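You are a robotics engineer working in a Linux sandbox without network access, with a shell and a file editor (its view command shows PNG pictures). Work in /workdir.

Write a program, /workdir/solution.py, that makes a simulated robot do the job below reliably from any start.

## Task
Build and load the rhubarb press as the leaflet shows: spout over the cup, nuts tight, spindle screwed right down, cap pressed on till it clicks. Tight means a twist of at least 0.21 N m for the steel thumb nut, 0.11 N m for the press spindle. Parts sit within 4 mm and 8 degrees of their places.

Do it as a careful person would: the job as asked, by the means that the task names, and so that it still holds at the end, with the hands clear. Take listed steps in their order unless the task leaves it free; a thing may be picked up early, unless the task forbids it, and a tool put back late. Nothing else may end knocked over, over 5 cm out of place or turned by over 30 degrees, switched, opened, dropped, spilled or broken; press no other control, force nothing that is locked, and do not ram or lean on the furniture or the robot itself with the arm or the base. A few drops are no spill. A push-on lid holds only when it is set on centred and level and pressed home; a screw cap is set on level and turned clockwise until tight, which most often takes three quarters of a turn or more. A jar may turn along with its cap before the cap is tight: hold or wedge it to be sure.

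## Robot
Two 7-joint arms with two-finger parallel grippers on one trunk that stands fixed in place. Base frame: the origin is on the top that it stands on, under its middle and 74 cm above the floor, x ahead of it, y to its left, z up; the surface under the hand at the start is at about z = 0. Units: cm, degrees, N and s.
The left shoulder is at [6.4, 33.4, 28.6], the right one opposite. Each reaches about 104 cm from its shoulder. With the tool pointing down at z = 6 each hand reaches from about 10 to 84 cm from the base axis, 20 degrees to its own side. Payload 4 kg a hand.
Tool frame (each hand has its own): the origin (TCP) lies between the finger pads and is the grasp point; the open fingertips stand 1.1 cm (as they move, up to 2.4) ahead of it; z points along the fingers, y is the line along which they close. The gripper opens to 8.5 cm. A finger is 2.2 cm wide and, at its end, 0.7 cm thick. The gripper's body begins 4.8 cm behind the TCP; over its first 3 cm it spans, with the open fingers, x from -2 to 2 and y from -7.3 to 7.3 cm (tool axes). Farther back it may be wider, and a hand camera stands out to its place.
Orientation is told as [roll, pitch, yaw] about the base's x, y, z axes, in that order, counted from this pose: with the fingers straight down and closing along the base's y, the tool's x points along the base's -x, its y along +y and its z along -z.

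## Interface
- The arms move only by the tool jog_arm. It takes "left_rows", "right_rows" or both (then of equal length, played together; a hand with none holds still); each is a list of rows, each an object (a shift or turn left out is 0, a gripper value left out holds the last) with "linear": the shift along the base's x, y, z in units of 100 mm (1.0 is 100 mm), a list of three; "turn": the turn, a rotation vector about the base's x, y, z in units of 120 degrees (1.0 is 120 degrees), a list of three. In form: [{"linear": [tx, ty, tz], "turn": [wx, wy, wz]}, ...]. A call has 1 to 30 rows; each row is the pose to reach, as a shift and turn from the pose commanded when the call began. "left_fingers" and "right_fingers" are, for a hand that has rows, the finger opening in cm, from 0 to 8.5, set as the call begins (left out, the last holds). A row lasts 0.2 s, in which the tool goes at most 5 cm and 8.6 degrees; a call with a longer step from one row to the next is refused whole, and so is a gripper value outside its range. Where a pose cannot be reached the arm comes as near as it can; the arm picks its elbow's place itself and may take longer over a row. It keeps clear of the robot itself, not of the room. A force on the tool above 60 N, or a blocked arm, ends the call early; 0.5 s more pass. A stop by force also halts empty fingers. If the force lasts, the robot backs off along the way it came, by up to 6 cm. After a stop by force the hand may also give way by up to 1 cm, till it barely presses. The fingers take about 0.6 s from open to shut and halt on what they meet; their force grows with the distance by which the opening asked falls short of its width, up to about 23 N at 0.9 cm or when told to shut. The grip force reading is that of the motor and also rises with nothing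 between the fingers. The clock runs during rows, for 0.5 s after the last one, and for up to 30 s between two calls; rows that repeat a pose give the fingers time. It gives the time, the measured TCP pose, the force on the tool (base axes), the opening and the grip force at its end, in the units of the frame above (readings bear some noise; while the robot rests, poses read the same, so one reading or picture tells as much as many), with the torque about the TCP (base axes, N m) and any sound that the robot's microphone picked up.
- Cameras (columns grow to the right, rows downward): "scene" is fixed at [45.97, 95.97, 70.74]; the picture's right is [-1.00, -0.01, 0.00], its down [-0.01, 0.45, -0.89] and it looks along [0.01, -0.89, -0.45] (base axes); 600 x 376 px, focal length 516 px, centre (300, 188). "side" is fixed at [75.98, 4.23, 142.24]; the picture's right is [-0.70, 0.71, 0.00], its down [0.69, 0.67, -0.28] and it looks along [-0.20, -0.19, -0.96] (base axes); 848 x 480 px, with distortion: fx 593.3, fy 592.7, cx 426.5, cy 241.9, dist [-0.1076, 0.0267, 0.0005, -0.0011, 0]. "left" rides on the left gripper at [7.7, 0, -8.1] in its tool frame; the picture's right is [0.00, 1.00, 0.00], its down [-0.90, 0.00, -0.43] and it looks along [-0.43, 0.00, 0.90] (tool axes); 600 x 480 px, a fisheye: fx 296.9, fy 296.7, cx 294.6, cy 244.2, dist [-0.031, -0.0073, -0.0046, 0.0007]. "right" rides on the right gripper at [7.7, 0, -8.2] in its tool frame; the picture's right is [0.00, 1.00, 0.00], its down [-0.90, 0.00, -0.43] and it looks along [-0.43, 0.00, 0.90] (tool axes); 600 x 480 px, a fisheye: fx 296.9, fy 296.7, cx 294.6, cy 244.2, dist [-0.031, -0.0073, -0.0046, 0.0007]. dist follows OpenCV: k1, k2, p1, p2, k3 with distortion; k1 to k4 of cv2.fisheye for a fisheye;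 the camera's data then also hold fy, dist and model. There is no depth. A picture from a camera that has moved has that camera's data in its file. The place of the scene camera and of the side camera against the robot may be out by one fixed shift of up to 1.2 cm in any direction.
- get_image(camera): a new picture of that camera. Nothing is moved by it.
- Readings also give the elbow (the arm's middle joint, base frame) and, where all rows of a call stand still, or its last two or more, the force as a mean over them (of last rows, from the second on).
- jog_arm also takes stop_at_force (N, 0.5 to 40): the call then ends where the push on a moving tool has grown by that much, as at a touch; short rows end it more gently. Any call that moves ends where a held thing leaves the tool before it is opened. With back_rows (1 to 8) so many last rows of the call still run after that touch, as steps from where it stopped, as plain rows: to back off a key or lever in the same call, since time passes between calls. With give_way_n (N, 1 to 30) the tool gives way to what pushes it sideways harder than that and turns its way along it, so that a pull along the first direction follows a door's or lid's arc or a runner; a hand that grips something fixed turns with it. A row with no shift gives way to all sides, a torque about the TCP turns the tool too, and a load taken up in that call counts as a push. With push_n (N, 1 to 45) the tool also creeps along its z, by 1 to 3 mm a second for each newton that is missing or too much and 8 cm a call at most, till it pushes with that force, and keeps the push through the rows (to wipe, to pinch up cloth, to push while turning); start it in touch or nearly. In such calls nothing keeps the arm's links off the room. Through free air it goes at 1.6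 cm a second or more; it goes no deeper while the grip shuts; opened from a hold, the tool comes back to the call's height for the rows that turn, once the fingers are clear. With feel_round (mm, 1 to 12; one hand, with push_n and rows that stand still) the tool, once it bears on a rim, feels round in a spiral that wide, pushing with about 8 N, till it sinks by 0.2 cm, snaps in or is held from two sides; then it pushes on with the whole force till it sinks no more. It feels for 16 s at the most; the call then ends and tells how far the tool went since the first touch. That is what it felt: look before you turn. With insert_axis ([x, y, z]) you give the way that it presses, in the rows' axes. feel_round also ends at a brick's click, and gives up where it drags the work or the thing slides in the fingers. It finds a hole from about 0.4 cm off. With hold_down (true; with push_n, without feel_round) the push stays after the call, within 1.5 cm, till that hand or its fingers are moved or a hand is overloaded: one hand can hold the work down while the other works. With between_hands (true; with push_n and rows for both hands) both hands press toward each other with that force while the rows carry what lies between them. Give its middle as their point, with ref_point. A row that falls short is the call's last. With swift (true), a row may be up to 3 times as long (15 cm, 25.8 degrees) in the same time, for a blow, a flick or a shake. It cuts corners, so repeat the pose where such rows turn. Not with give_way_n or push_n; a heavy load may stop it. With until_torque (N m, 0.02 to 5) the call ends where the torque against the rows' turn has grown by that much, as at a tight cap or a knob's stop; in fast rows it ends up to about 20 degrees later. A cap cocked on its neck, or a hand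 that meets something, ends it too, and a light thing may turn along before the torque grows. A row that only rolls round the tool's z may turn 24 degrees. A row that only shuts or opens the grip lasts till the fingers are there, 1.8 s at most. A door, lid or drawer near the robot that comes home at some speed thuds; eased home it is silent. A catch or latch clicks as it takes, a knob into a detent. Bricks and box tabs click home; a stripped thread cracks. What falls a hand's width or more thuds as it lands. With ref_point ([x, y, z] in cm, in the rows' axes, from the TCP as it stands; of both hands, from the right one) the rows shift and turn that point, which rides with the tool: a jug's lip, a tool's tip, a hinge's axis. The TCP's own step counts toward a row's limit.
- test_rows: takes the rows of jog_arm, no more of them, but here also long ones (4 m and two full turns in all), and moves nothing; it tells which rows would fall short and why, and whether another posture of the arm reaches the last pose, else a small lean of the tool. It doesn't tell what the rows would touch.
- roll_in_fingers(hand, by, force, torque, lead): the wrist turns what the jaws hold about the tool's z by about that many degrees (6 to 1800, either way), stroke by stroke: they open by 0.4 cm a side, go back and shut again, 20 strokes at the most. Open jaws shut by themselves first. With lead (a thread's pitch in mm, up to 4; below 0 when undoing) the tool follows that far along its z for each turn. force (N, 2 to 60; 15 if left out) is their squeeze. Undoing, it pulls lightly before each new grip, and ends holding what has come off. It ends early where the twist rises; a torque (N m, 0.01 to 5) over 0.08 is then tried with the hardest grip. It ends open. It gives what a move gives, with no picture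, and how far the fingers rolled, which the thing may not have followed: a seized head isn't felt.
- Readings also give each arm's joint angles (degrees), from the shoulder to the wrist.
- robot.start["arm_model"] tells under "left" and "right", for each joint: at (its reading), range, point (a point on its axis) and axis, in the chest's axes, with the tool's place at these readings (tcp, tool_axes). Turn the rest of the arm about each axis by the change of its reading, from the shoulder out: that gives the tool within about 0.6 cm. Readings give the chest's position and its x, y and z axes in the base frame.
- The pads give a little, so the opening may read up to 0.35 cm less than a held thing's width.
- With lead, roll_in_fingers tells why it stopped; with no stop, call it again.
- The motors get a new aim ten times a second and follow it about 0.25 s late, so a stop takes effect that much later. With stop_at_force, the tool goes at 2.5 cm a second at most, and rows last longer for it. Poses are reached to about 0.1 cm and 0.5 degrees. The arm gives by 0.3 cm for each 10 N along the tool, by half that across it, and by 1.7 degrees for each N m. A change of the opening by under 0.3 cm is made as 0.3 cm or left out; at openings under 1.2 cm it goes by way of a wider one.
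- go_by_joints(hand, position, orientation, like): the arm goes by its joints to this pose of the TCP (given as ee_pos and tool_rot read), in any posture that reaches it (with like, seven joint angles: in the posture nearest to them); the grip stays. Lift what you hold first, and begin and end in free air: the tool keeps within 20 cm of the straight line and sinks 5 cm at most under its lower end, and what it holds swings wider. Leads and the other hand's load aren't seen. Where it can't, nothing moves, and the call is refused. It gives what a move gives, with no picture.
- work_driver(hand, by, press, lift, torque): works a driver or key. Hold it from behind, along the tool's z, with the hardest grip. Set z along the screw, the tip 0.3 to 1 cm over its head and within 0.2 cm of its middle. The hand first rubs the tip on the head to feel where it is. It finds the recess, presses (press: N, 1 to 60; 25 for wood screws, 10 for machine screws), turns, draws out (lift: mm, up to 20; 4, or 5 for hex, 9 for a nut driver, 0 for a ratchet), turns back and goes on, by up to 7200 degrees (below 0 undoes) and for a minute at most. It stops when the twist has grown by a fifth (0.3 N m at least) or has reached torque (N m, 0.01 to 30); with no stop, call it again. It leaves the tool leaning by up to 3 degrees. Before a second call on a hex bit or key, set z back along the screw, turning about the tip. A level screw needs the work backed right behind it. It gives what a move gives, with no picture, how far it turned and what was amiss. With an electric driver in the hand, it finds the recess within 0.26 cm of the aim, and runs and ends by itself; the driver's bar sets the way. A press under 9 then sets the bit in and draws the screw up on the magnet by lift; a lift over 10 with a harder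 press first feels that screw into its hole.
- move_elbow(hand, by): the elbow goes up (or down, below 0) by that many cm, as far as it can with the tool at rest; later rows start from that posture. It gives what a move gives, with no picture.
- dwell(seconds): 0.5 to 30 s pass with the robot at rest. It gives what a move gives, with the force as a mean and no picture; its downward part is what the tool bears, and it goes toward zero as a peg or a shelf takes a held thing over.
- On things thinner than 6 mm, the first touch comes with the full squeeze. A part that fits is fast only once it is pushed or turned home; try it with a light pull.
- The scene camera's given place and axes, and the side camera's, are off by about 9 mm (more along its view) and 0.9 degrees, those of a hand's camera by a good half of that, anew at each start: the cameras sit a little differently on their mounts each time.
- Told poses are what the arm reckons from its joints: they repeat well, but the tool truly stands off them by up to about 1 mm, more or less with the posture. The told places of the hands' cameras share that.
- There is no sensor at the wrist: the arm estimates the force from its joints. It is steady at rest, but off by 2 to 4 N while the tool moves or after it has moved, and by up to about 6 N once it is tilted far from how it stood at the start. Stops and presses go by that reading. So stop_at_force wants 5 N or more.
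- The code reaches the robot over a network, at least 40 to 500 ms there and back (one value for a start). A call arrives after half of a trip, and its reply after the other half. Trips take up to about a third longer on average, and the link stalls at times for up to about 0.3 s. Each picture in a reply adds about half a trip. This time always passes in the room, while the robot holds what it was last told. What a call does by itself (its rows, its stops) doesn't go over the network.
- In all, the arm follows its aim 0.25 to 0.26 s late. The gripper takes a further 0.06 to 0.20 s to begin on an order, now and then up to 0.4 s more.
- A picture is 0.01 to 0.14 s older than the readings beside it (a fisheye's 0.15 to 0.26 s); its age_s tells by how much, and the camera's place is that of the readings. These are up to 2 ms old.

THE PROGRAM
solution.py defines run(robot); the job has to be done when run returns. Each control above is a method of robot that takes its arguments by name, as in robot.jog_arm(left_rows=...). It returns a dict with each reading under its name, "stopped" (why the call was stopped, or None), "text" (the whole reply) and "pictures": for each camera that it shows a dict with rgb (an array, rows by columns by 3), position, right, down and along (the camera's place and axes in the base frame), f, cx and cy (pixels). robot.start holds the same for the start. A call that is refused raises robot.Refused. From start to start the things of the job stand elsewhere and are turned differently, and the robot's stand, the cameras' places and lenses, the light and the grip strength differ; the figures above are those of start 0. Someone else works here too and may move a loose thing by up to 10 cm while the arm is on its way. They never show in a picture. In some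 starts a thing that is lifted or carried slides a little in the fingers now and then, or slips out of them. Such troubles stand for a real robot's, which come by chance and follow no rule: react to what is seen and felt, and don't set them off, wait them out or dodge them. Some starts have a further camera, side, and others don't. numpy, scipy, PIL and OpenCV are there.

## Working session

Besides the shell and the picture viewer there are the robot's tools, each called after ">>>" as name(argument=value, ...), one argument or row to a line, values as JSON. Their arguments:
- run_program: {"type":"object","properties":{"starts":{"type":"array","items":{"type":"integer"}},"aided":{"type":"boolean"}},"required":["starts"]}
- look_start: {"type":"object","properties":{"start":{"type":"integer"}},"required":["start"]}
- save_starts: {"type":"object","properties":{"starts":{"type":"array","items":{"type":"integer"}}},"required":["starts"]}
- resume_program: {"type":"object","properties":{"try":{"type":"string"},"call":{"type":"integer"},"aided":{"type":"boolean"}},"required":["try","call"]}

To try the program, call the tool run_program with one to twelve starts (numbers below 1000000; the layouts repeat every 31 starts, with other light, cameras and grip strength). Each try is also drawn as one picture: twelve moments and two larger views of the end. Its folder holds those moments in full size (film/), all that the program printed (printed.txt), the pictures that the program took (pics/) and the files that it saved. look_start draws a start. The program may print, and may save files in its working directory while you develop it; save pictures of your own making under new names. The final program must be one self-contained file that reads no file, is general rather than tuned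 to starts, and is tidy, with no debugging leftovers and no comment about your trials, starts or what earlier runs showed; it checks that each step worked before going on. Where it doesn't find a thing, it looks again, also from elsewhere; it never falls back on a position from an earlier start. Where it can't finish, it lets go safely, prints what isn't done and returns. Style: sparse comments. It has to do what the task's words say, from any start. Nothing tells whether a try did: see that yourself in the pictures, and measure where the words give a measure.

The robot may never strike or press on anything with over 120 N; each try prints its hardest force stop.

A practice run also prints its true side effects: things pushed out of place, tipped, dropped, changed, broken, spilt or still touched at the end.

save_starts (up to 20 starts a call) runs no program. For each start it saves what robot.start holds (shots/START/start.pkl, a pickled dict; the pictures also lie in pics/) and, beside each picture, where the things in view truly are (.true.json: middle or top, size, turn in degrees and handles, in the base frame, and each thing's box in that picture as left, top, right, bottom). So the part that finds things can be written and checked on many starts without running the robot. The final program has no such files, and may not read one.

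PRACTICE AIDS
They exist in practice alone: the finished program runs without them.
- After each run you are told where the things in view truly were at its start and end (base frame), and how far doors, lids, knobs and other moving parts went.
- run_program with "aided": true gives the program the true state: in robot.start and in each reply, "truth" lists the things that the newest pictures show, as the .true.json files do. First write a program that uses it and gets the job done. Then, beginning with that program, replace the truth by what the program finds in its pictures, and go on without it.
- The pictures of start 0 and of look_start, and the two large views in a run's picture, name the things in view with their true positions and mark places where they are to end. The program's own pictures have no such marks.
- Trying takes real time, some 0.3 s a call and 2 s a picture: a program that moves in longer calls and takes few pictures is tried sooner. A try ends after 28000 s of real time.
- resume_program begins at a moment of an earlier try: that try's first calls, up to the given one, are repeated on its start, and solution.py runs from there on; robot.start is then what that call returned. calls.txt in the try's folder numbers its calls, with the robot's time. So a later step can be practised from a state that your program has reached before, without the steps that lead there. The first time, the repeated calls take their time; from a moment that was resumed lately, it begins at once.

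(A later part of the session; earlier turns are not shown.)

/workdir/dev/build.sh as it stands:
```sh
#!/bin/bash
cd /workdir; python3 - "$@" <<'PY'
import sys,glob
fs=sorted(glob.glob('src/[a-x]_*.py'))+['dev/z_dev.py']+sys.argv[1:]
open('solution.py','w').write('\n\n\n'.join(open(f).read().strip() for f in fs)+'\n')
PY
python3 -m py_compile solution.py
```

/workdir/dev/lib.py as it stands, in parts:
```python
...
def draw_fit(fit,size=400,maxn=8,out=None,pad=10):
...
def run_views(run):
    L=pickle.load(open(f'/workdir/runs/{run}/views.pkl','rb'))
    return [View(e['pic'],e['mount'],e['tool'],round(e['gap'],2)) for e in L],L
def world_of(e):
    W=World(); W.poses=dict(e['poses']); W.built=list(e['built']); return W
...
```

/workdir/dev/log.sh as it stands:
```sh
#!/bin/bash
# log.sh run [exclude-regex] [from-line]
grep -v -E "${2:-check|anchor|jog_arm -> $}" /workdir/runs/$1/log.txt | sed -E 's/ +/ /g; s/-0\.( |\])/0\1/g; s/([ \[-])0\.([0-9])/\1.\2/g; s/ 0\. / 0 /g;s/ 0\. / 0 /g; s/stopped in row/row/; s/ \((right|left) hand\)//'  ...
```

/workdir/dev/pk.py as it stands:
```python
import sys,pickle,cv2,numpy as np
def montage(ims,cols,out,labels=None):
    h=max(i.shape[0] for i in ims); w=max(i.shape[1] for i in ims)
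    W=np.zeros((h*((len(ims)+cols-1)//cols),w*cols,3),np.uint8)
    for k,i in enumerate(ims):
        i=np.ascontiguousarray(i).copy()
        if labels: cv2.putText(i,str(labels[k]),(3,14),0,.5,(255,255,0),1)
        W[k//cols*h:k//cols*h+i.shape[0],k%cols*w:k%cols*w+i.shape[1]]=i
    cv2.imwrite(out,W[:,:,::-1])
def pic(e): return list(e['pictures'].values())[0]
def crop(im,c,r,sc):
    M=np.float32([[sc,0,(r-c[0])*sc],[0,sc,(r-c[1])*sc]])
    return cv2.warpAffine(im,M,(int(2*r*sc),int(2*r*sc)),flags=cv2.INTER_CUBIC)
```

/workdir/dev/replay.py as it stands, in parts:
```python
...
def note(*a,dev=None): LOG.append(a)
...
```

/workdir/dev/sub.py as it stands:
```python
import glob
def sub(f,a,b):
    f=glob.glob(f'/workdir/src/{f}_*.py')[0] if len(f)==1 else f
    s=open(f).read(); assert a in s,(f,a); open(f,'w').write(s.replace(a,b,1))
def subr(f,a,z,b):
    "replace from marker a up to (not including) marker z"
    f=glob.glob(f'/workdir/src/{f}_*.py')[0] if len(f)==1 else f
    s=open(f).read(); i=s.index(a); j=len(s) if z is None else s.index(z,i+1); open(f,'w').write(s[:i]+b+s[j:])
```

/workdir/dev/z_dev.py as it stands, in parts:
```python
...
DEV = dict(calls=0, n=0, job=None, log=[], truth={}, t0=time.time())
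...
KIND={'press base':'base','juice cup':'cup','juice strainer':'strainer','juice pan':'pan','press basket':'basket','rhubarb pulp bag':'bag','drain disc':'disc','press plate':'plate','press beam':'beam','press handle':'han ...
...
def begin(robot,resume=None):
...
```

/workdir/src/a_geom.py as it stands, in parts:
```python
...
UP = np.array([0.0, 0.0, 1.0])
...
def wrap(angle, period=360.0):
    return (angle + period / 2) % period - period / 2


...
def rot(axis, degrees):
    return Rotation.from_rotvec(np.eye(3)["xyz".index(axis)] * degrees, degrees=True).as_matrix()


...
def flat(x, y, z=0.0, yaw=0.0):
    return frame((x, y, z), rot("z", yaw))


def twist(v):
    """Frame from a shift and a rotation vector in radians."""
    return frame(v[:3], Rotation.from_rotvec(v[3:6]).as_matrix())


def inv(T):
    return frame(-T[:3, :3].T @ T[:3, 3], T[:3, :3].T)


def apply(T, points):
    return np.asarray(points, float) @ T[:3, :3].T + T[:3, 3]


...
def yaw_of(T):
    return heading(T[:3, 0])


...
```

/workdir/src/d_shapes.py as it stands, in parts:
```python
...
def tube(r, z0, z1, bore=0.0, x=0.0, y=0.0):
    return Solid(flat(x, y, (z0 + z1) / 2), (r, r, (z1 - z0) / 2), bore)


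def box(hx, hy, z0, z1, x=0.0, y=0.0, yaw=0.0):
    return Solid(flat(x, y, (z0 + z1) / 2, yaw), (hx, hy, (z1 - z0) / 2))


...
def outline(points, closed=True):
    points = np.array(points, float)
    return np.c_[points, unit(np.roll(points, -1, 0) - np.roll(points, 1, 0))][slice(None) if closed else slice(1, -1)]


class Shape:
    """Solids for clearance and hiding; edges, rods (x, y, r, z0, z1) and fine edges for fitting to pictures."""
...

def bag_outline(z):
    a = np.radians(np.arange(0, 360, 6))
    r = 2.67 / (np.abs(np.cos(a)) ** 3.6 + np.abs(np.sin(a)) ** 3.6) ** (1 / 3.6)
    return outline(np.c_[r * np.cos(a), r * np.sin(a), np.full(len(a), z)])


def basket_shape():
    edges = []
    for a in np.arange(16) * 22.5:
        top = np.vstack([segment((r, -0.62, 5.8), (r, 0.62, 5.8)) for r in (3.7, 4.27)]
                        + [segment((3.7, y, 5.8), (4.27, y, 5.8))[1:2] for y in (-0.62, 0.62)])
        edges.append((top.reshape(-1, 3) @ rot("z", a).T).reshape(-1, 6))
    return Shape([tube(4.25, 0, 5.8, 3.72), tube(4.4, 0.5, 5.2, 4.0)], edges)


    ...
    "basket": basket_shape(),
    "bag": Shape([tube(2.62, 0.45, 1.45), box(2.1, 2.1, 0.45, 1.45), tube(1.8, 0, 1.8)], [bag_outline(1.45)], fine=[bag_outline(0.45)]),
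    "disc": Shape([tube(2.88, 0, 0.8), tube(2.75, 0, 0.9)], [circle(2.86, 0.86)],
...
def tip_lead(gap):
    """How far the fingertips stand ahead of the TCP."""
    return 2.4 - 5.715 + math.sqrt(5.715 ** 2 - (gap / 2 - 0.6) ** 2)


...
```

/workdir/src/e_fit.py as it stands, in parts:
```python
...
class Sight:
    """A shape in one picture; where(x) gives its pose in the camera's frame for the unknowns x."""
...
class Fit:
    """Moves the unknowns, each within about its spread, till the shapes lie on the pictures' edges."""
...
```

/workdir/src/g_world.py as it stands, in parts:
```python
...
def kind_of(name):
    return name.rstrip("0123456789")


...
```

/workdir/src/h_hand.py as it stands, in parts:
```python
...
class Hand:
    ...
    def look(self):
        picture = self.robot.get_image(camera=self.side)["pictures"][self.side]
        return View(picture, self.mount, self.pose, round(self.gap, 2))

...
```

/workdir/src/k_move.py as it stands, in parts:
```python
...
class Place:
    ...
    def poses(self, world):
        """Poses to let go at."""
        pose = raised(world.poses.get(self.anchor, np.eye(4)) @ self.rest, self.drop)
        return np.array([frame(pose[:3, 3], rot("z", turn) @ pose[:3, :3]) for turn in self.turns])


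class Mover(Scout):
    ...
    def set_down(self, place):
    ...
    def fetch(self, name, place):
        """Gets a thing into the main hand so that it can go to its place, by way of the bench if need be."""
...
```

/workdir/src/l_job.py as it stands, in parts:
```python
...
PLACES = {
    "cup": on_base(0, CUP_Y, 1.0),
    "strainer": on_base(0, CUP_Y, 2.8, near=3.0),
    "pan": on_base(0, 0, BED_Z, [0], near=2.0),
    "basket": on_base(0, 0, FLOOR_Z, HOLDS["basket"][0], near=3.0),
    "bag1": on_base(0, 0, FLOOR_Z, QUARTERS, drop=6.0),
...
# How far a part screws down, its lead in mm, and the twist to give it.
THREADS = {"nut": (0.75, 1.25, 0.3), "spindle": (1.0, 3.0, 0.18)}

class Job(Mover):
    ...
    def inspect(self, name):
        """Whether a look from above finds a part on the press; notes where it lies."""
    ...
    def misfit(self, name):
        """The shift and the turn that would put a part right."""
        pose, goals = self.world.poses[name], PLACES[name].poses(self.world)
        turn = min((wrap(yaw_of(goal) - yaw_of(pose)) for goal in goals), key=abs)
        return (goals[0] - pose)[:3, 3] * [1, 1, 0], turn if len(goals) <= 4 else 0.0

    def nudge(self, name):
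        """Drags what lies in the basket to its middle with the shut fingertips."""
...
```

```bash
cd /workdir && dev/log.sh 025_start14 'check|anchor|seat|gripped|ways|load|jog_arm -> row' 5 230
```

```text
[29|p11] calibrated 6 [0 .2 1.43 .11 .04 .02] [43.67 48.65 0 ]
[29|p11] MARK survey 51 s
[30|p12] TRUTH base[ .01 -3.56 9.2 ] y1 t0
[47|p16] jog_arm -> row 7: force
[47|p16] lowered .08 [.1 1.8 2.9]
[51|p17]#7 inspect cup .86 .96 [-.2 -9.32] .00
[52|p18] TRUTH cup[-.15 -9.42 2.8 ] y-27 t0
[52|p18] MARK cup 68 s
[69|p22] jog_arm -> row 8: force
[69|p22] lowered .09 [.6 .6 .9]
[73|p23]#14 inspect strainer .95 .96 [-.08 -9.38] .00
[74|p24] TRUTH strainer[ .02 -9.43 4.1 ] y-45 t0
[74|p24] MARK strainer 82 s
[93|p28] jog_arm -> row 11: force
[93|p28] lowered .00 [.5 .5 1.5]
[97|p29]#21 inspect pan .94 .96 [-.01 .09] .12
[98|p30] TRUTH pan[-.01 -1.35 6.7 ] y1 t0
[98|p30] MARK pan 102 s
[115|p34] jog_arm -> row 9: force
[115|p34] lowered .08 [ 1.9 -.2 2.8]
[119|p35]#28 inspect basket .80 .97 [ .03 -.03] 1.27
[120|p36] TRUTH basket[ .03 -.18 8.9 ] y-89 t0
[120|p36] MARK basket 117 s
[140|p41]#35 inspect bag1 .67 .44 [-.12 .01] .81
[141|p42] TRUTH bag[16.98 34.78 .9 ] y-140 t0 bag[-.17 -.17 6.9 ] y180 t0
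[141|p42] MARK bag1 130 s
[161|p47]#42 inspect disc .70 .55 [-.09 -.04] .00
[162|p48] TRUTH disc[-.08 -.2 8.3 ] y-177 t0
[162|p48] MARK disc 144 s
[182|p53]#49 inspect bag2 .61 .85 [-.52 .02] -.72
[183|p54] TRUTH bag[-.56 -.09 9.6 ] y180 t0 bag[-.2 -.14 6.9 ] y180 t0
[183|p54] MARK bag2 158 s
[200|p58] jog_arm -> row 11: force
[200|p58] lowered -.03 [1.3 1.1 2.1]
[204|p59]#56 inspect plate .57 .96 [-.02 .14] .00
[205|p60] TRUTH plate[-.06 .03 11.9 ] y13 t0
[205|p60] MARK plate 173 s
[223|p64] jog_arm -> row 10: force
[223|p64] lowered .01 [ .2 .5 -.1]
[227|p65]#63 inspect beam .76 .95 [-.01 .02] .52
[228|p66] TRUTH beam[-.08 .02 16.7 ] y1 t0
[228|p66] MARK beam 192 s
[247|p70] jog_arm -> row 9: force
[247|p70] lowered .12 [ 3.1 -1.7 1. ]
[248|p70] jog_arm -> 
[249|p70] jog_arm -> row 6: force
[252|p70] MARK set 211 s
[258|p71] roll_in_fingers -> fingers rolled: 720.0 | strokes: 6
[258|p71] {'stopped': None, 'fingers rolled': 720.0}
[258|p71] rolled 720.00 False .46 .12 43.60
[260|p71] roll_in_fingers -> fingers rolled: 720.0 | strokes: 6
[260|p71] {'stopped': None, 'fingers rolled': 720.0}
[260|p71] rolled 720.00 False .21 .08 43.70
[262|p71] roll_in_fingers -> fingers rolled: 675.0 | strokes: 6 | stopped: the twist at the wrist rose to the torque asked for
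[262|p71] {'stopped': 'the twist at the wrist rose to the torque asked for', 'fingers rolled': 675.0}
[262|p71] rolled 675.00 True .00 -.01 126.10
[264|p71] roll_in_fingers -> fingers rolled: 2.0 | strokes: 2 | stopped: the twist at the wrist rose to the torque asked for
[264|p71] {'stopped': 'the twist at the wrist rose to the torque asked for', 'fingers rolled': 2.0}
[264|p71] rolled 2.00 True .00 .01 62.60
[268|p72]#71 inspect nut1 .71 .94 [ 8.33 -.02] .00
[269|p73] TRUTH nut[ 8.65 -23.7 .8 ] y134 t0 nut[ 8.39 .02 18.4 ] y63 t0
[269|p73] MARK nut1 308 s
[287|p77] jog_arm -> row 9: force
[287|p77] lowered .05 [3.4 1.2 1.6]
[288|p77] jog_arm -> 
[289|p77] jog_arm -> row 6: force
[292|p77] MARK set 329 s
[298|p78] roll_in_fingers -> fingers rolled: 720.0 | strokes: 6
[298|p78] {'stopped': None, 'fingers rolled': 720.0}
[298|p78] rolled 720.00 False .45 .07 49.30
[300|p78] roll_in_fingers -> fingers rolled: 720.0 | strokes: 6
[300|p78] {'stopped': None, 'fingers rolled': 720.0}
[300|p78] rolled 720.00 False .20 -.03 50.00
[302|p78] roll_in_fingers -> fingers rolled: 662.0 | strokes: 7 | stopped: the twist at the wrist rose to the torque asked for
[302|p78] {'stopped': 'the twist at the wrist rose to the torque asked for', 'fingers rolled': 662.0}
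[302|p78] rolled 662.00 True .00 .04 131.60
[304|p78] roll_in_fingers -> fingers rolled: 2.0 | strokes: 2 | stopped: the twist at the wrist rose to the torque asked for
[304|p78] {'stopped': 'the twist at the wrist rose to the torque asked for', 'fingers rolled': 2.0}
[304|p78] rolled 2.00 True .00 -.01 69.10
[308|p79]#79 inspect nut2 .66 .94 [-8.29 .01] .00
[309|p80] TRUTH nut[-8.31 -.04 18.4 ] y165 t0 nut[ 8.27 .11 18.4 ] y63 t0
[309|p80] MARK nut2 447 s
[326|p84] jog_arm -> row 11: force
[326|p84] lowered .05 [1.4 .3 1.9]
[328|p84] MARK set 462 s
[334|p85] roll_in_fingers -> fingers rolled: 720.0 | strokes: 6
[334|p85] {'stopped': None, 'fingers rolled': 720.0}
[334|p85] rolled 720.00 False .41 .41 37.00
[336|p85] roll_in_fingers -> fingers rolled: 720.0 | strokes: 6
[336|p85] {'stopped': None, 'fingers rolled': 720.0}
[336|p85] rolled 720.00 False .00 .12 37.30
[338|p85] roll_in_fingers -> fingers rolled: 270.0 | strokes: 4 | stopped: the twist at the wrist rose to the torque asked for
[338|p85] {'stopped': 'the twist at the wrist rose to the torque asked for', 'fingers rolled': 270.0}
[338|p85] rolled 270.00 True .00 -.22 82.70
[340|p85] roll_in_fingers -> fingers rolled: 415.0 | strokes: 5 | stopped: the twist at the wrist rose to the torque asked for
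[340|p85] {'stopped': 'the twist at the wrist rose to the torque asked for', 'fingers rolled': 415.0}
[340|p85] rolled 415.00 True .00 -.17 44.60
[342|p85] roll_in_fingers -> fingers rolled: 2.0 | strokes: 2 | stopped: the twist at the wrist rose to the torque asked for
[342|p85] {'stopped': 'the twist at the wrist rose to the torque asked for', 'fingers rolled': 2.0}
[342|p85] rolled 2.00 True .00 .02 43.70
[346|p86]#87 inspect spindle .43 1 [-.02 -.03] -.00
[347|p87] TRUTH spindle[-.03 -.08 17.4 ] y-103 t0
[347|p87] MARK spindle 564 s
```

```bash
cd /workdir && sed -i 's/"spindle": (1.0, 3.0, 0.18)/"spindle": (1.0, 1.75, 0.18)/' src/l_job.py && cat > dev/ex1.py <<'E'
def fit(job,name):
    place=PLACES[name]; W=job.world
    job.fetch(name,place); job.set_down(place); W.built.append(name); job.inspect(name)
def tt(job):
    job.hand.look(); B=inv(job.world.poses['base'])
    note('TRUTH',*[f"{KIND.get(t['name'])}{apply(B,t['centre'])} y{wrap(t['yaw']-yaw_of(inv(B)),90):.0f}" for t in DEV['truth'] if KIND.get(t['name']) in ('bag','disc','basket') and t['centre'][2]>5])
@guarded
def run(robot):
    job=begin(robot,('025_start14',141)); W=job.world
    for name in ('bag1','disc','bag2'):
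        if name!='bag1': fit(job,name)
        tt(job); keep=PLACES[name].rest
        for off in ((0.5,0.2,0,10),(0,0,0,0),(0,0,0,0)):
            PLACES[name].rest=keep@flat(*off); note('want',job.misfit(name)); job.nudge(name); job.inspect(name); tt(job)
E
dev/build.sh dev/ex1.py
```

```text
(no output)
```

>>> resume_program(
  try="025_start14",
  call=141,
  aided=true,
)

```text
start 14: the program ran to its end; ended at 567 s after 142 calls; force stops 0; side effects: none; picture: runs/026_start14/film.png
truly, at the start (base frame, cm): press base middle [41.0, 46.3, 9.2], turned -48.0 degrees; juice cup middle [16.4, 40.0, 1.8], turned 34.0 degrees; juice strainer middle [25.7, 54.6, 1.3], turned -90.0 degrees; juice pan middle [49.0, 65.4, 1.1], turned -143.0 degrees; press basket middle [55.7, 79.2, 2.9], turned -94.0 degrees; rhubarb pulp bag middle [81.1, 58.8, 0.9], turned 171.0 degrees; drain disc middle [66.6, 73.4, 0.5], turned 156.0 degrees; rhubarb pulp bag middle [58.0, 52.1, 0.9], turned 111.0 degrees; press plate middle [69.9, 49.7, 1.4], turned -48.0 degrees; press beam middle [24.8, 8.8, 0.9], turned -60.0 degrees; press handle middle [23.0, 22.6, 0.7], turned -42.0 degrees; steel thumb nut middle [31.5, 26.6, 0.8], turned 85.0 degrees; steel thumb nut middle [47.3, 28.6, 0.8], turned -33.0 degrees; press spindle middle [25.8, 38.6, 4.2], turned -136.0 degrees; spindle cap middle [22.5, 34.1, 0.9], turned -80.0 degrees; rhubarb press leaflet middle [62.7, 16.0, 13.3], turned -148.0 degrees
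truly, at the end (base frame, cm): press base middle [41.0, 46.3, 9.2], turned -48.0 degrees; juice cup middle [36.5, 42.5, 2.8], turned -76.0 degrees; juice strainer middle [36.6, 42.4, 4.1], turned -94.0 degrees; juice pan middle [42.7, 47.8, 6.7], turned -48.0 degrees; press basket middle [43.7, 48.6, 8.9], turned -138.0 degrees; rhubarb pulp bag middle [43.6, 48.6, 9.6], turned 133.0 degrees; drain disc middle [43.7, 48.6, 8.3], turned 128.0 degrees; rhubarb pulp bag middle [43.8, 48.6, 6.9], turned 134.0 degrees; press plate middle [69.9, 49.7, 1.4], turned -48.0 degrees; press beam middle [24.8, 8.8, 0.9], turned -60.0 degrees; press handle middle [23.0, 22.6, 0.7], turned -42.0 degrees; steel thumb nut middle [31.5, 26.6, 0.8], turned 85.0 degrees; steel thumb nut middle [47.3, 28.6, 0.8], turned -33.0 degrees; press spindle middle [25.8, 38.6, 4.2], turned -136.0 degrees; spindle cap middle [22.5, 34.1, 0.9], turned -80.0 degrees; spindle holder middle [25.8, 38.6, 2.3], turned -136.0 degrees
```

```bash
cd /workdir && dev/log.sh 026_start14 'check|anchor|seat|gripped|ways|load|jog_arm -> $' 1 130 | sed 's/array//'
```

```text
[142|p1] TRUTH basket[ .05 -.23 8.9 ] y1 bag[-.17 -.17 6.9 ] y-0
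[142|p1] want (([ .56, -.34, 0 ]), 9.207650895612062)
[148|p2] jog_arm -> row 9: force
[152|p3]#3 inspect bag1 .68 .47 [.42 .22] -1.96
[153|p4] TRUTH basket[ .09 -.12 8.9 ] y1 bag[.43 .11 6.9 ] y6
[153|p4] want (([-.44, .17, 0 ]), -8.044254453143765)
[159|p5] jog_arm -> row 9: force
[163|p6]#6 inspect bag1 .57 .44 [.16 .07] 2.91
[164|p7] TRUTH basket[ .12 -.1 8.9 ] y1 bag[ .18 -.02 6.9 ] y4
[164|p7] want (([-.16, .08, 0 ]), -2.908196901769145)
[170|p8] jog_arm -> row 10: force
[174|p9]#9 inspect bag1 .69 .48 [.08 .02] 2.88
[175|p10] TRUTH basket[-.01 -.03 8.9 ] y1 bag[-.01 -.03 6.9 ] y3
[195|p15]#16 inspect disc .79 .57 [ .02 -.02] .00
[196|p16] TRUTH basket[ .08 0 8.9 ] y1 disc[ .01 -.08 8.3 ] y-4 bag[ .08 0 6.9 ] y3
[196|p16] want (([ .49, -.22, 0 ]), .0)
[202|p17] jog_arm -> row 9: force
[206|p18]#19 inspect disc .70 .57 [.37 .12] .00
[207|p19] TRUTH basket[ .1 -.03 8.9 ] y1 disc[.38 .13 8.3 ] y-4 bag[ .1 -.03 6.9 ] y3
[207|p19] want (([-.33, .2 , 0 ]), .0)
[213|p20] jog_arm -> row 9: force
[217|p21]#22 inspect disc .71 .56 [-.01 .01] .00
[218|p22] TRUTH basket[ .08 -.05 8.9 ] y1 disc[-.06 -.06 8.3 ] y-4 bag[0. .01 6.9 ] y3
[218|p22] want (([0 , -.01, 0 ]), .0)
[224|p23] jog_arm -> row 9: force
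[228|p24]#25 inspect disc .73 .56 [0 .02] .00
[229|p25] TRUTH basket[.03 .01 8.9 ] y1 disc[.03 .01 8.3 ] y-4 bag[.03 .01 6.9 ] y3
[249|p30]#32 inspect bag2 .79 .84 [-.09 .03] -.43
[250|p31] TRUTH basket[ .05 -.03 8.9 ] y1 bag[-.09 -.03 9.6 ] y-0 disc[ .05 -.03 8.3 ] y-4 bag[ .05 -.03 6.9 ] y3
[250|p31] want (([ .52, -.33, 0 ]), 10.44569113545839)
[256|p32] jog_arm -> row 9: force
[260|p33]#35 inspect bag2 .71 .82 [.46 .22] -3.41
[261|p34] TRUTH basket[ .12 -.04 8.9 ] y1 bag[.46 .19 9.6 ] y6 disc[.46 .19 8.2 ] y2 bag[.18 .03 6.9 ] y3
[261|p34] want (([-.47, .2 , 0 ]), -6.589715499182404)
[267|p35] jog_arm -> row 10: force
[271|p36]#38 inspect bag2 .78 .82 [.06 .02] 1.68
[272|p37] TRUTH basket[ .07 -.05 8.9 ] y0 bag[ .07 -.05 9.6 ] y1 disc[ .14 -.11 8.3 ] y-3 bag[.14 .03 6.9 ] y2
[272|p37] want (([-.05, .03, 0 ]), -1.684197603567867)
[278|p38] jog_arm -> row 10: force
[282|p39]#41 inspect bag2 .79 .82 [-.01 .03] 1.06
[283|p40] TRUTH basket[.09 .03 8.9 ] y1 bag[ .03 -.05 9.6 ] y2 disc[.09 .03 8.3 ] y-3 bag[.16 .1 6.9 ] y3
```

```bash
cd /workdir && python3 - <<'E'
exec(open('dev/lib.py').read())
for run in ('025_start14','026_start14'):
  V,L=run_views(run)
  for i,e in enumerate(L):
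    if e['load'] and kind_of(e['load']) in('bag','disc'):
        k=kind_of(e['load']); t=min((t for t in e['truth'] if KIND.get(t['name'])==k),key=lambda t:np.linalg.norm(t['centre']-e['tool'][:3,3]))
        c=apply(inv(e['tool']),t['centre']); B=e['poses']['base']
        print(run[:3],i,e['load'],'centre in tool',c,'tip-centre %.2f'%(tip_lead(e['gap'])-c[2]),'tilt',t['tilt'],'gap',e['gap'],'tool y in base',(inv(B)@e['tool'])[:3,1],'base',apply(inv(B),t['centre']))
E
sed -n '/MARK disc/,/MARK bag2/p' runs/025_start14/log.txt | grep -v check | cut -c1-120
```

```text
025 37 bag1 centre in tool [0.06 0.06 1.68] tip-centre 0.32 tilt 0 gap 5.4 tool y in base [ 0.35  0.94 -0.  ] base [ 6.88 13.09  0.9 ]
025 38 bag1 centre in tool [0.01 0.04 1.66] tip-centre 0.34 tilt 0 gap 5.4 tool y in base [ 0.  1. -0.] base [-0.12 -0.05 21.4 ]
025 39 bag1 centre in tool [-0.03  0.04  1.58] tip-centre 0.42 tilt 0 gap 5.4 tool y in base [-0.  1. -0.] base [-0.08 -0.02 14.4 ]
025 43 disc centre in tool [0.12 0.07 1.66] tip-centre 0.25 tilt 1 gap 5.8 tool y in base [-0.9   0.44  0.  ] base [-3.63 33.54  0.5 ]
025 44 disc centre in tool [0.08 0.09 1.63] tip-centre 0.29 tilt 1 gap 5.8 tool y in base [-0.71  0.71  0.  ] base [-0.1 -0.1 21. ]
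025 45 disc centre in tool [0.04 0.04 1.67] tip-centre 0.25 tilt 1 gap 5.8 tool y in base [-0.71  0.71  0.  ] base [-0.02 -0.1  14.  ]
025 49 bag2 centre in tool [0.13 0.15 1.6 ] tip-centre 0.40 tilt 0 gap 5.4 tool y in base [-0.66  0.76  0.  ] base [16.8  34.97  0.9 ]
025 50 bag2 centre in tool [0.13 0.08 1.55] tip-centre 0.45 tilt 1 gap 5.4 tool y in base [-0.  1. -0.] base [-0.45 -0.01 21.5 ]
025 51 bag2 centre in tool [ 0.09 -0.    1.55] tip-centre 0.45 tilt 1 gap 5.4 tool y in base [ 0.  1. -0.] base [-0.46 -0.02 14.5 ]
026 11 disc centre in tool [-0.07 -0.07  1.66] tip-centre 0.27 tilt 0 gap 5.75 tool y in base [0.95 0.32 0.  ] base [-3.57 33.54  0.5 ]
026 12 disc centre in tool [-0.12 -0.04  1.66] tip-centre 0.26 tilt 0 gap 5.75 tool y in base [ 0.97 -0.26  0.  ] base [-0.01 -0.03 21.  ]
026 13 disc centre in tool [-0.02 -0.07  1.71] tip-centre 0.21 tilt 0 gap 5.75 tool y in base [ 0.97 -0.26 -0.  ] base [-0.    0.07 14.  ]
026 26 bag2 centre in tool [ 0.06 -0.05  1.68] tip-centre 0.32 tilt 0 gap 5.4 tool y in base [ 0.65 -0.76 -0.  ] base [16.93 35.04  0.9 ]
026 27 bag2 centre in tool [-0.02 -0.02  1.67] tip-centre 0.33 tilt 0 gap 5.4 tool y in base [ 0. -1. -0.] base [-0.04 -0.06 21.4 ]
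026 28 bag2 centre in tool [ 0.05 -0.02  1.64] tip-centre 0.36 tilt 0 gap 5.4 tool y in base [ 0. -1. -0.] base [-0.01 -0.01 14.3 ]
[162|p48] MARK disc 144 s
[162|p48] ways bag2 [(26, 20), (35, 20), (40, 32)]
[168|p49] gripped bag2 5.40 [ 1.1 -1.8 -1.8]
[169|p50]#43 seat bag2 0.46 [-0.34  0.05 -0.   -0.01  0.01 -0.02]
[172|p51]#44 load bag2 0.44 0.03 0.47 False
[172|p51]#45 anchor base 0.67 178 [ 0.01  0.01 -0.    0.    0.    0.34]
[176|p52]#46 load bag2 0.35 -0.04 0.40 False
[176|p52]#47 anchor base 0.63 207 [ 0.01 -0.05  0.    0.01  0.   -0.24]
[182|p53]#48 anchor base 0.80 232 [ 0.03 -0.01 -0.01  0.01  0.   -0.29]
[182|p53]#49 inspect bag2 0.61 0.85 [-0.52  0.02] -0.72
[183|p54] TRUTH bag[-0.56 -0.09  9.6 ] y180 t0 bag[-0.2  -0.14  6.9 ] y180 t0
[183|p54] MARK bag2 158 s
```

```bash
cd /workdir && python3 - <<'E'
import sys; sys.path.insert(0,'dev')
from sub import *
subr('d','def bag_outline','def basket_shape','''class Pillow(Shape):
    """A bag: a rounded square with a seam, whose outline depends on where it is seen from."""

    def __init__(self, half=2.7, power=3.6, bend=0.6):
        a = np.radians(np.arange(0, 360, 6))
        r = half / (np.abs(np.cos(a)) ** power + np.abs(np.sin(a)) ** power) ** (1 / power)
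        self.seam, self.bend = outline(np.c_[r * np.cos(a), r * np.sin(a), np.full(len(a), 0.9)]), bend
        super().__init__([tube(2.62, 0.6, 1.2), box(2.1, 2.1, 0.6, 1.2), tube(2.0, 0, 1.8)])

    def edges_from(self, eye):
        out = np.cross(self.seam[:, 3:], UP)
        core = self.seam[:, :3] - self.bend * out
        facing = ((eye - core) * out).sum(1)
        core[:, 2] = np.where(facing > self.bend, self.bend, 1.8 - self.bend)
        above = eye[2] - core[:, 2]
        a = np.arctan2(above, facing) - np.arccos(self.bend / np.hypot(above, facing))
        rim = np.c_[core + self.bend * (np.cos(a)[:, None] * out + np.sin(a)[:, None] * UP), self.seam[:, 3:]]
        return np.vstack([rim, self.seam[facing > 0.25 * above]])


''')
subr('d','    "bag": Shape(','    "disc":','    "bag": Pillow(),\n')
E
cat > /tmp/bagfit.py <<'E'
exec(open('/workdir/dev/lib.py').read())
S=[]
for run in ('016_start0','019_start4','019_start14','025_start14','020_start14'):
  V,L=run_views(run)
  for i,(v,e) in enumerate(zip(V,L)):
    if run[:3]=='020' and i>8: break
    for t in e['truth'] or []:
        if KIND.get(t['name'])=='bag' and t['tilt']<2 and np.linalg.norm(t['centre']-e['tool'][:3,3])<10 and not (t['centre'][2]>5 and not e['load']):
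            W=world_of(e); W.poses={k:p for k,p in W.poses.items() if 'bag' not in k}
            S.append((v,W,flat(*(np.array(t['centre'])-[0,0,.9]),t['yaw'])))
print(len(S))
def score(sh,show=False):
    out=[];ims=[]
    for v,W,T in S:
        f=Fit([Sight(v,sh,lambda x:inv(v.pose)@T@twist(x),W.hidden)],[.1,.1,.02,.003,.003,.02],(3,2,1.5))
        out.append([f.support,*(rot('z',yaw_of(v.tool)).T@T[:3,:3]@f.x[:3])])
        if show and len(ims)<8: ims+=draw_fit(f,380)
    if show: montage(ims,4,'/workdir/pics/m1.png')
    return np.mean(out,0),np.std(out,0)[1:]
for half in (2.62,2.66,2.7):
  for bend in (.3,.5,.7,.9): print(half,bend,*score(Pillow(half,3.6,bend)))
E
python3 /tmp/bagfit.py
```

```text
48
2.62 0.3 [ 0.47  0.01  0.02 -0.  ] [0.04 0.04 0.  ]
2.62 0.5 [ 0.4  -0.    0.01  0.  ] [0.04 0.04 0.  ]
2.62 0.7 [ 0.34 -0.   -0.01  0.  ] [0.04 0.04 0.  ]
2.62 0.9 [ 0.35  0.01  0.   -0.  ] [0.04 0.05 0.  ]
2.66 0.3 [ 0.46  0.01  0.02 -0.  ] [0.03 0.04 0.  ]
2.66 0.5 [ 0.5  -0.02  0.02  0.  ] [0.04 0.04 0.  ]
2.66 0.7 [ 0.38 -0.01 -0.    0.  ] [0.04 0.04 0.  ]
2.66 0.9 [ 0.36 -0.   -0.    0.  ] [0.04 0.04 0.  ]
2.7 0.3 [ 0.37  0.01  0.02 -0.  ] [0.04 0.04 0.  ]
2.7 0.5 [ 0.52 -0.01  0.02 -0.  ] [0.04 0.04 0.  ]
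2.7 0.7 [ 0.44 -0.02  0.01  0.  ] [0.04 0.05 0.  ]
2.7 0.9 [ 0.35 -0.    0.    0.  ] [0.05 0.03 0.  ]
```

```bash
cd /workdir && sed -i '/^for half/,$d' /tmp/bagfit.py && cat >> /tmp/bagfit.py <<'E'
for p in (3.0,3.3,3.6,4.0):
  for half,bend in ((2.68,.45),(2.7,.55),(2.73,.6)): print(p,half,bend,*score(Pillow(half,p,bend)))
S=S[1::6]; score(Pillow(2.68,3.6,.48),True)
E
python3 /tmp/bagfit.py
```

```text
48
3.0 2.68 0.45 [ 0.43 -0.01  0.01  0.  ] [0.03 0.04 0.  ]
3.0 2.7 0.55 [ 0.43 -0.02  0.01  0.  ] [0.04 0.04 0.  ]
3.0 2.73 0.6 [ 0.46 -0.02  0.01  0.  ] [0.04 0.04 0.  ]
3.3 2.68 0.45 [ 0.51 -0.01  0.02  0.  ] [0.04 0.04 0.  ]
3.3 2.7 0.55 [ 0.51 -0.02  0.01  0.  ] [0.05 0.04 0.  ]
3.3 2.73 0.6 [ 0.52 -0.03  0.02  0.  ] [0.04 0.04 0.  ]
3.6 2.68 0.45 [ 0.52 -0.01  0.02 -0.  ] [0.04 0.04 0.  ]
3.6 2.7 0.55 [ 0.54 -0.02  0.02  0.  ] [0.04 0.04 0.  ]
3.6 2.73 0.6 [ 0.51 -0.02  0.02 -0.  ] [0.04 0.04 0.  ]
4.0 2.68 0.45 [ 0.44 -0.    0.02 -0.  ] [0.03 0.04 0.  ]
4.0 2.7 0.55 [ 0.46 -0.01  0.02 -0.  ] [0.04 0.04 0.  ]
4.0 2.73 0.6 [ 0.41 -0.02  0.02 -0.  ] [0.04 0.04 0.  ]
```

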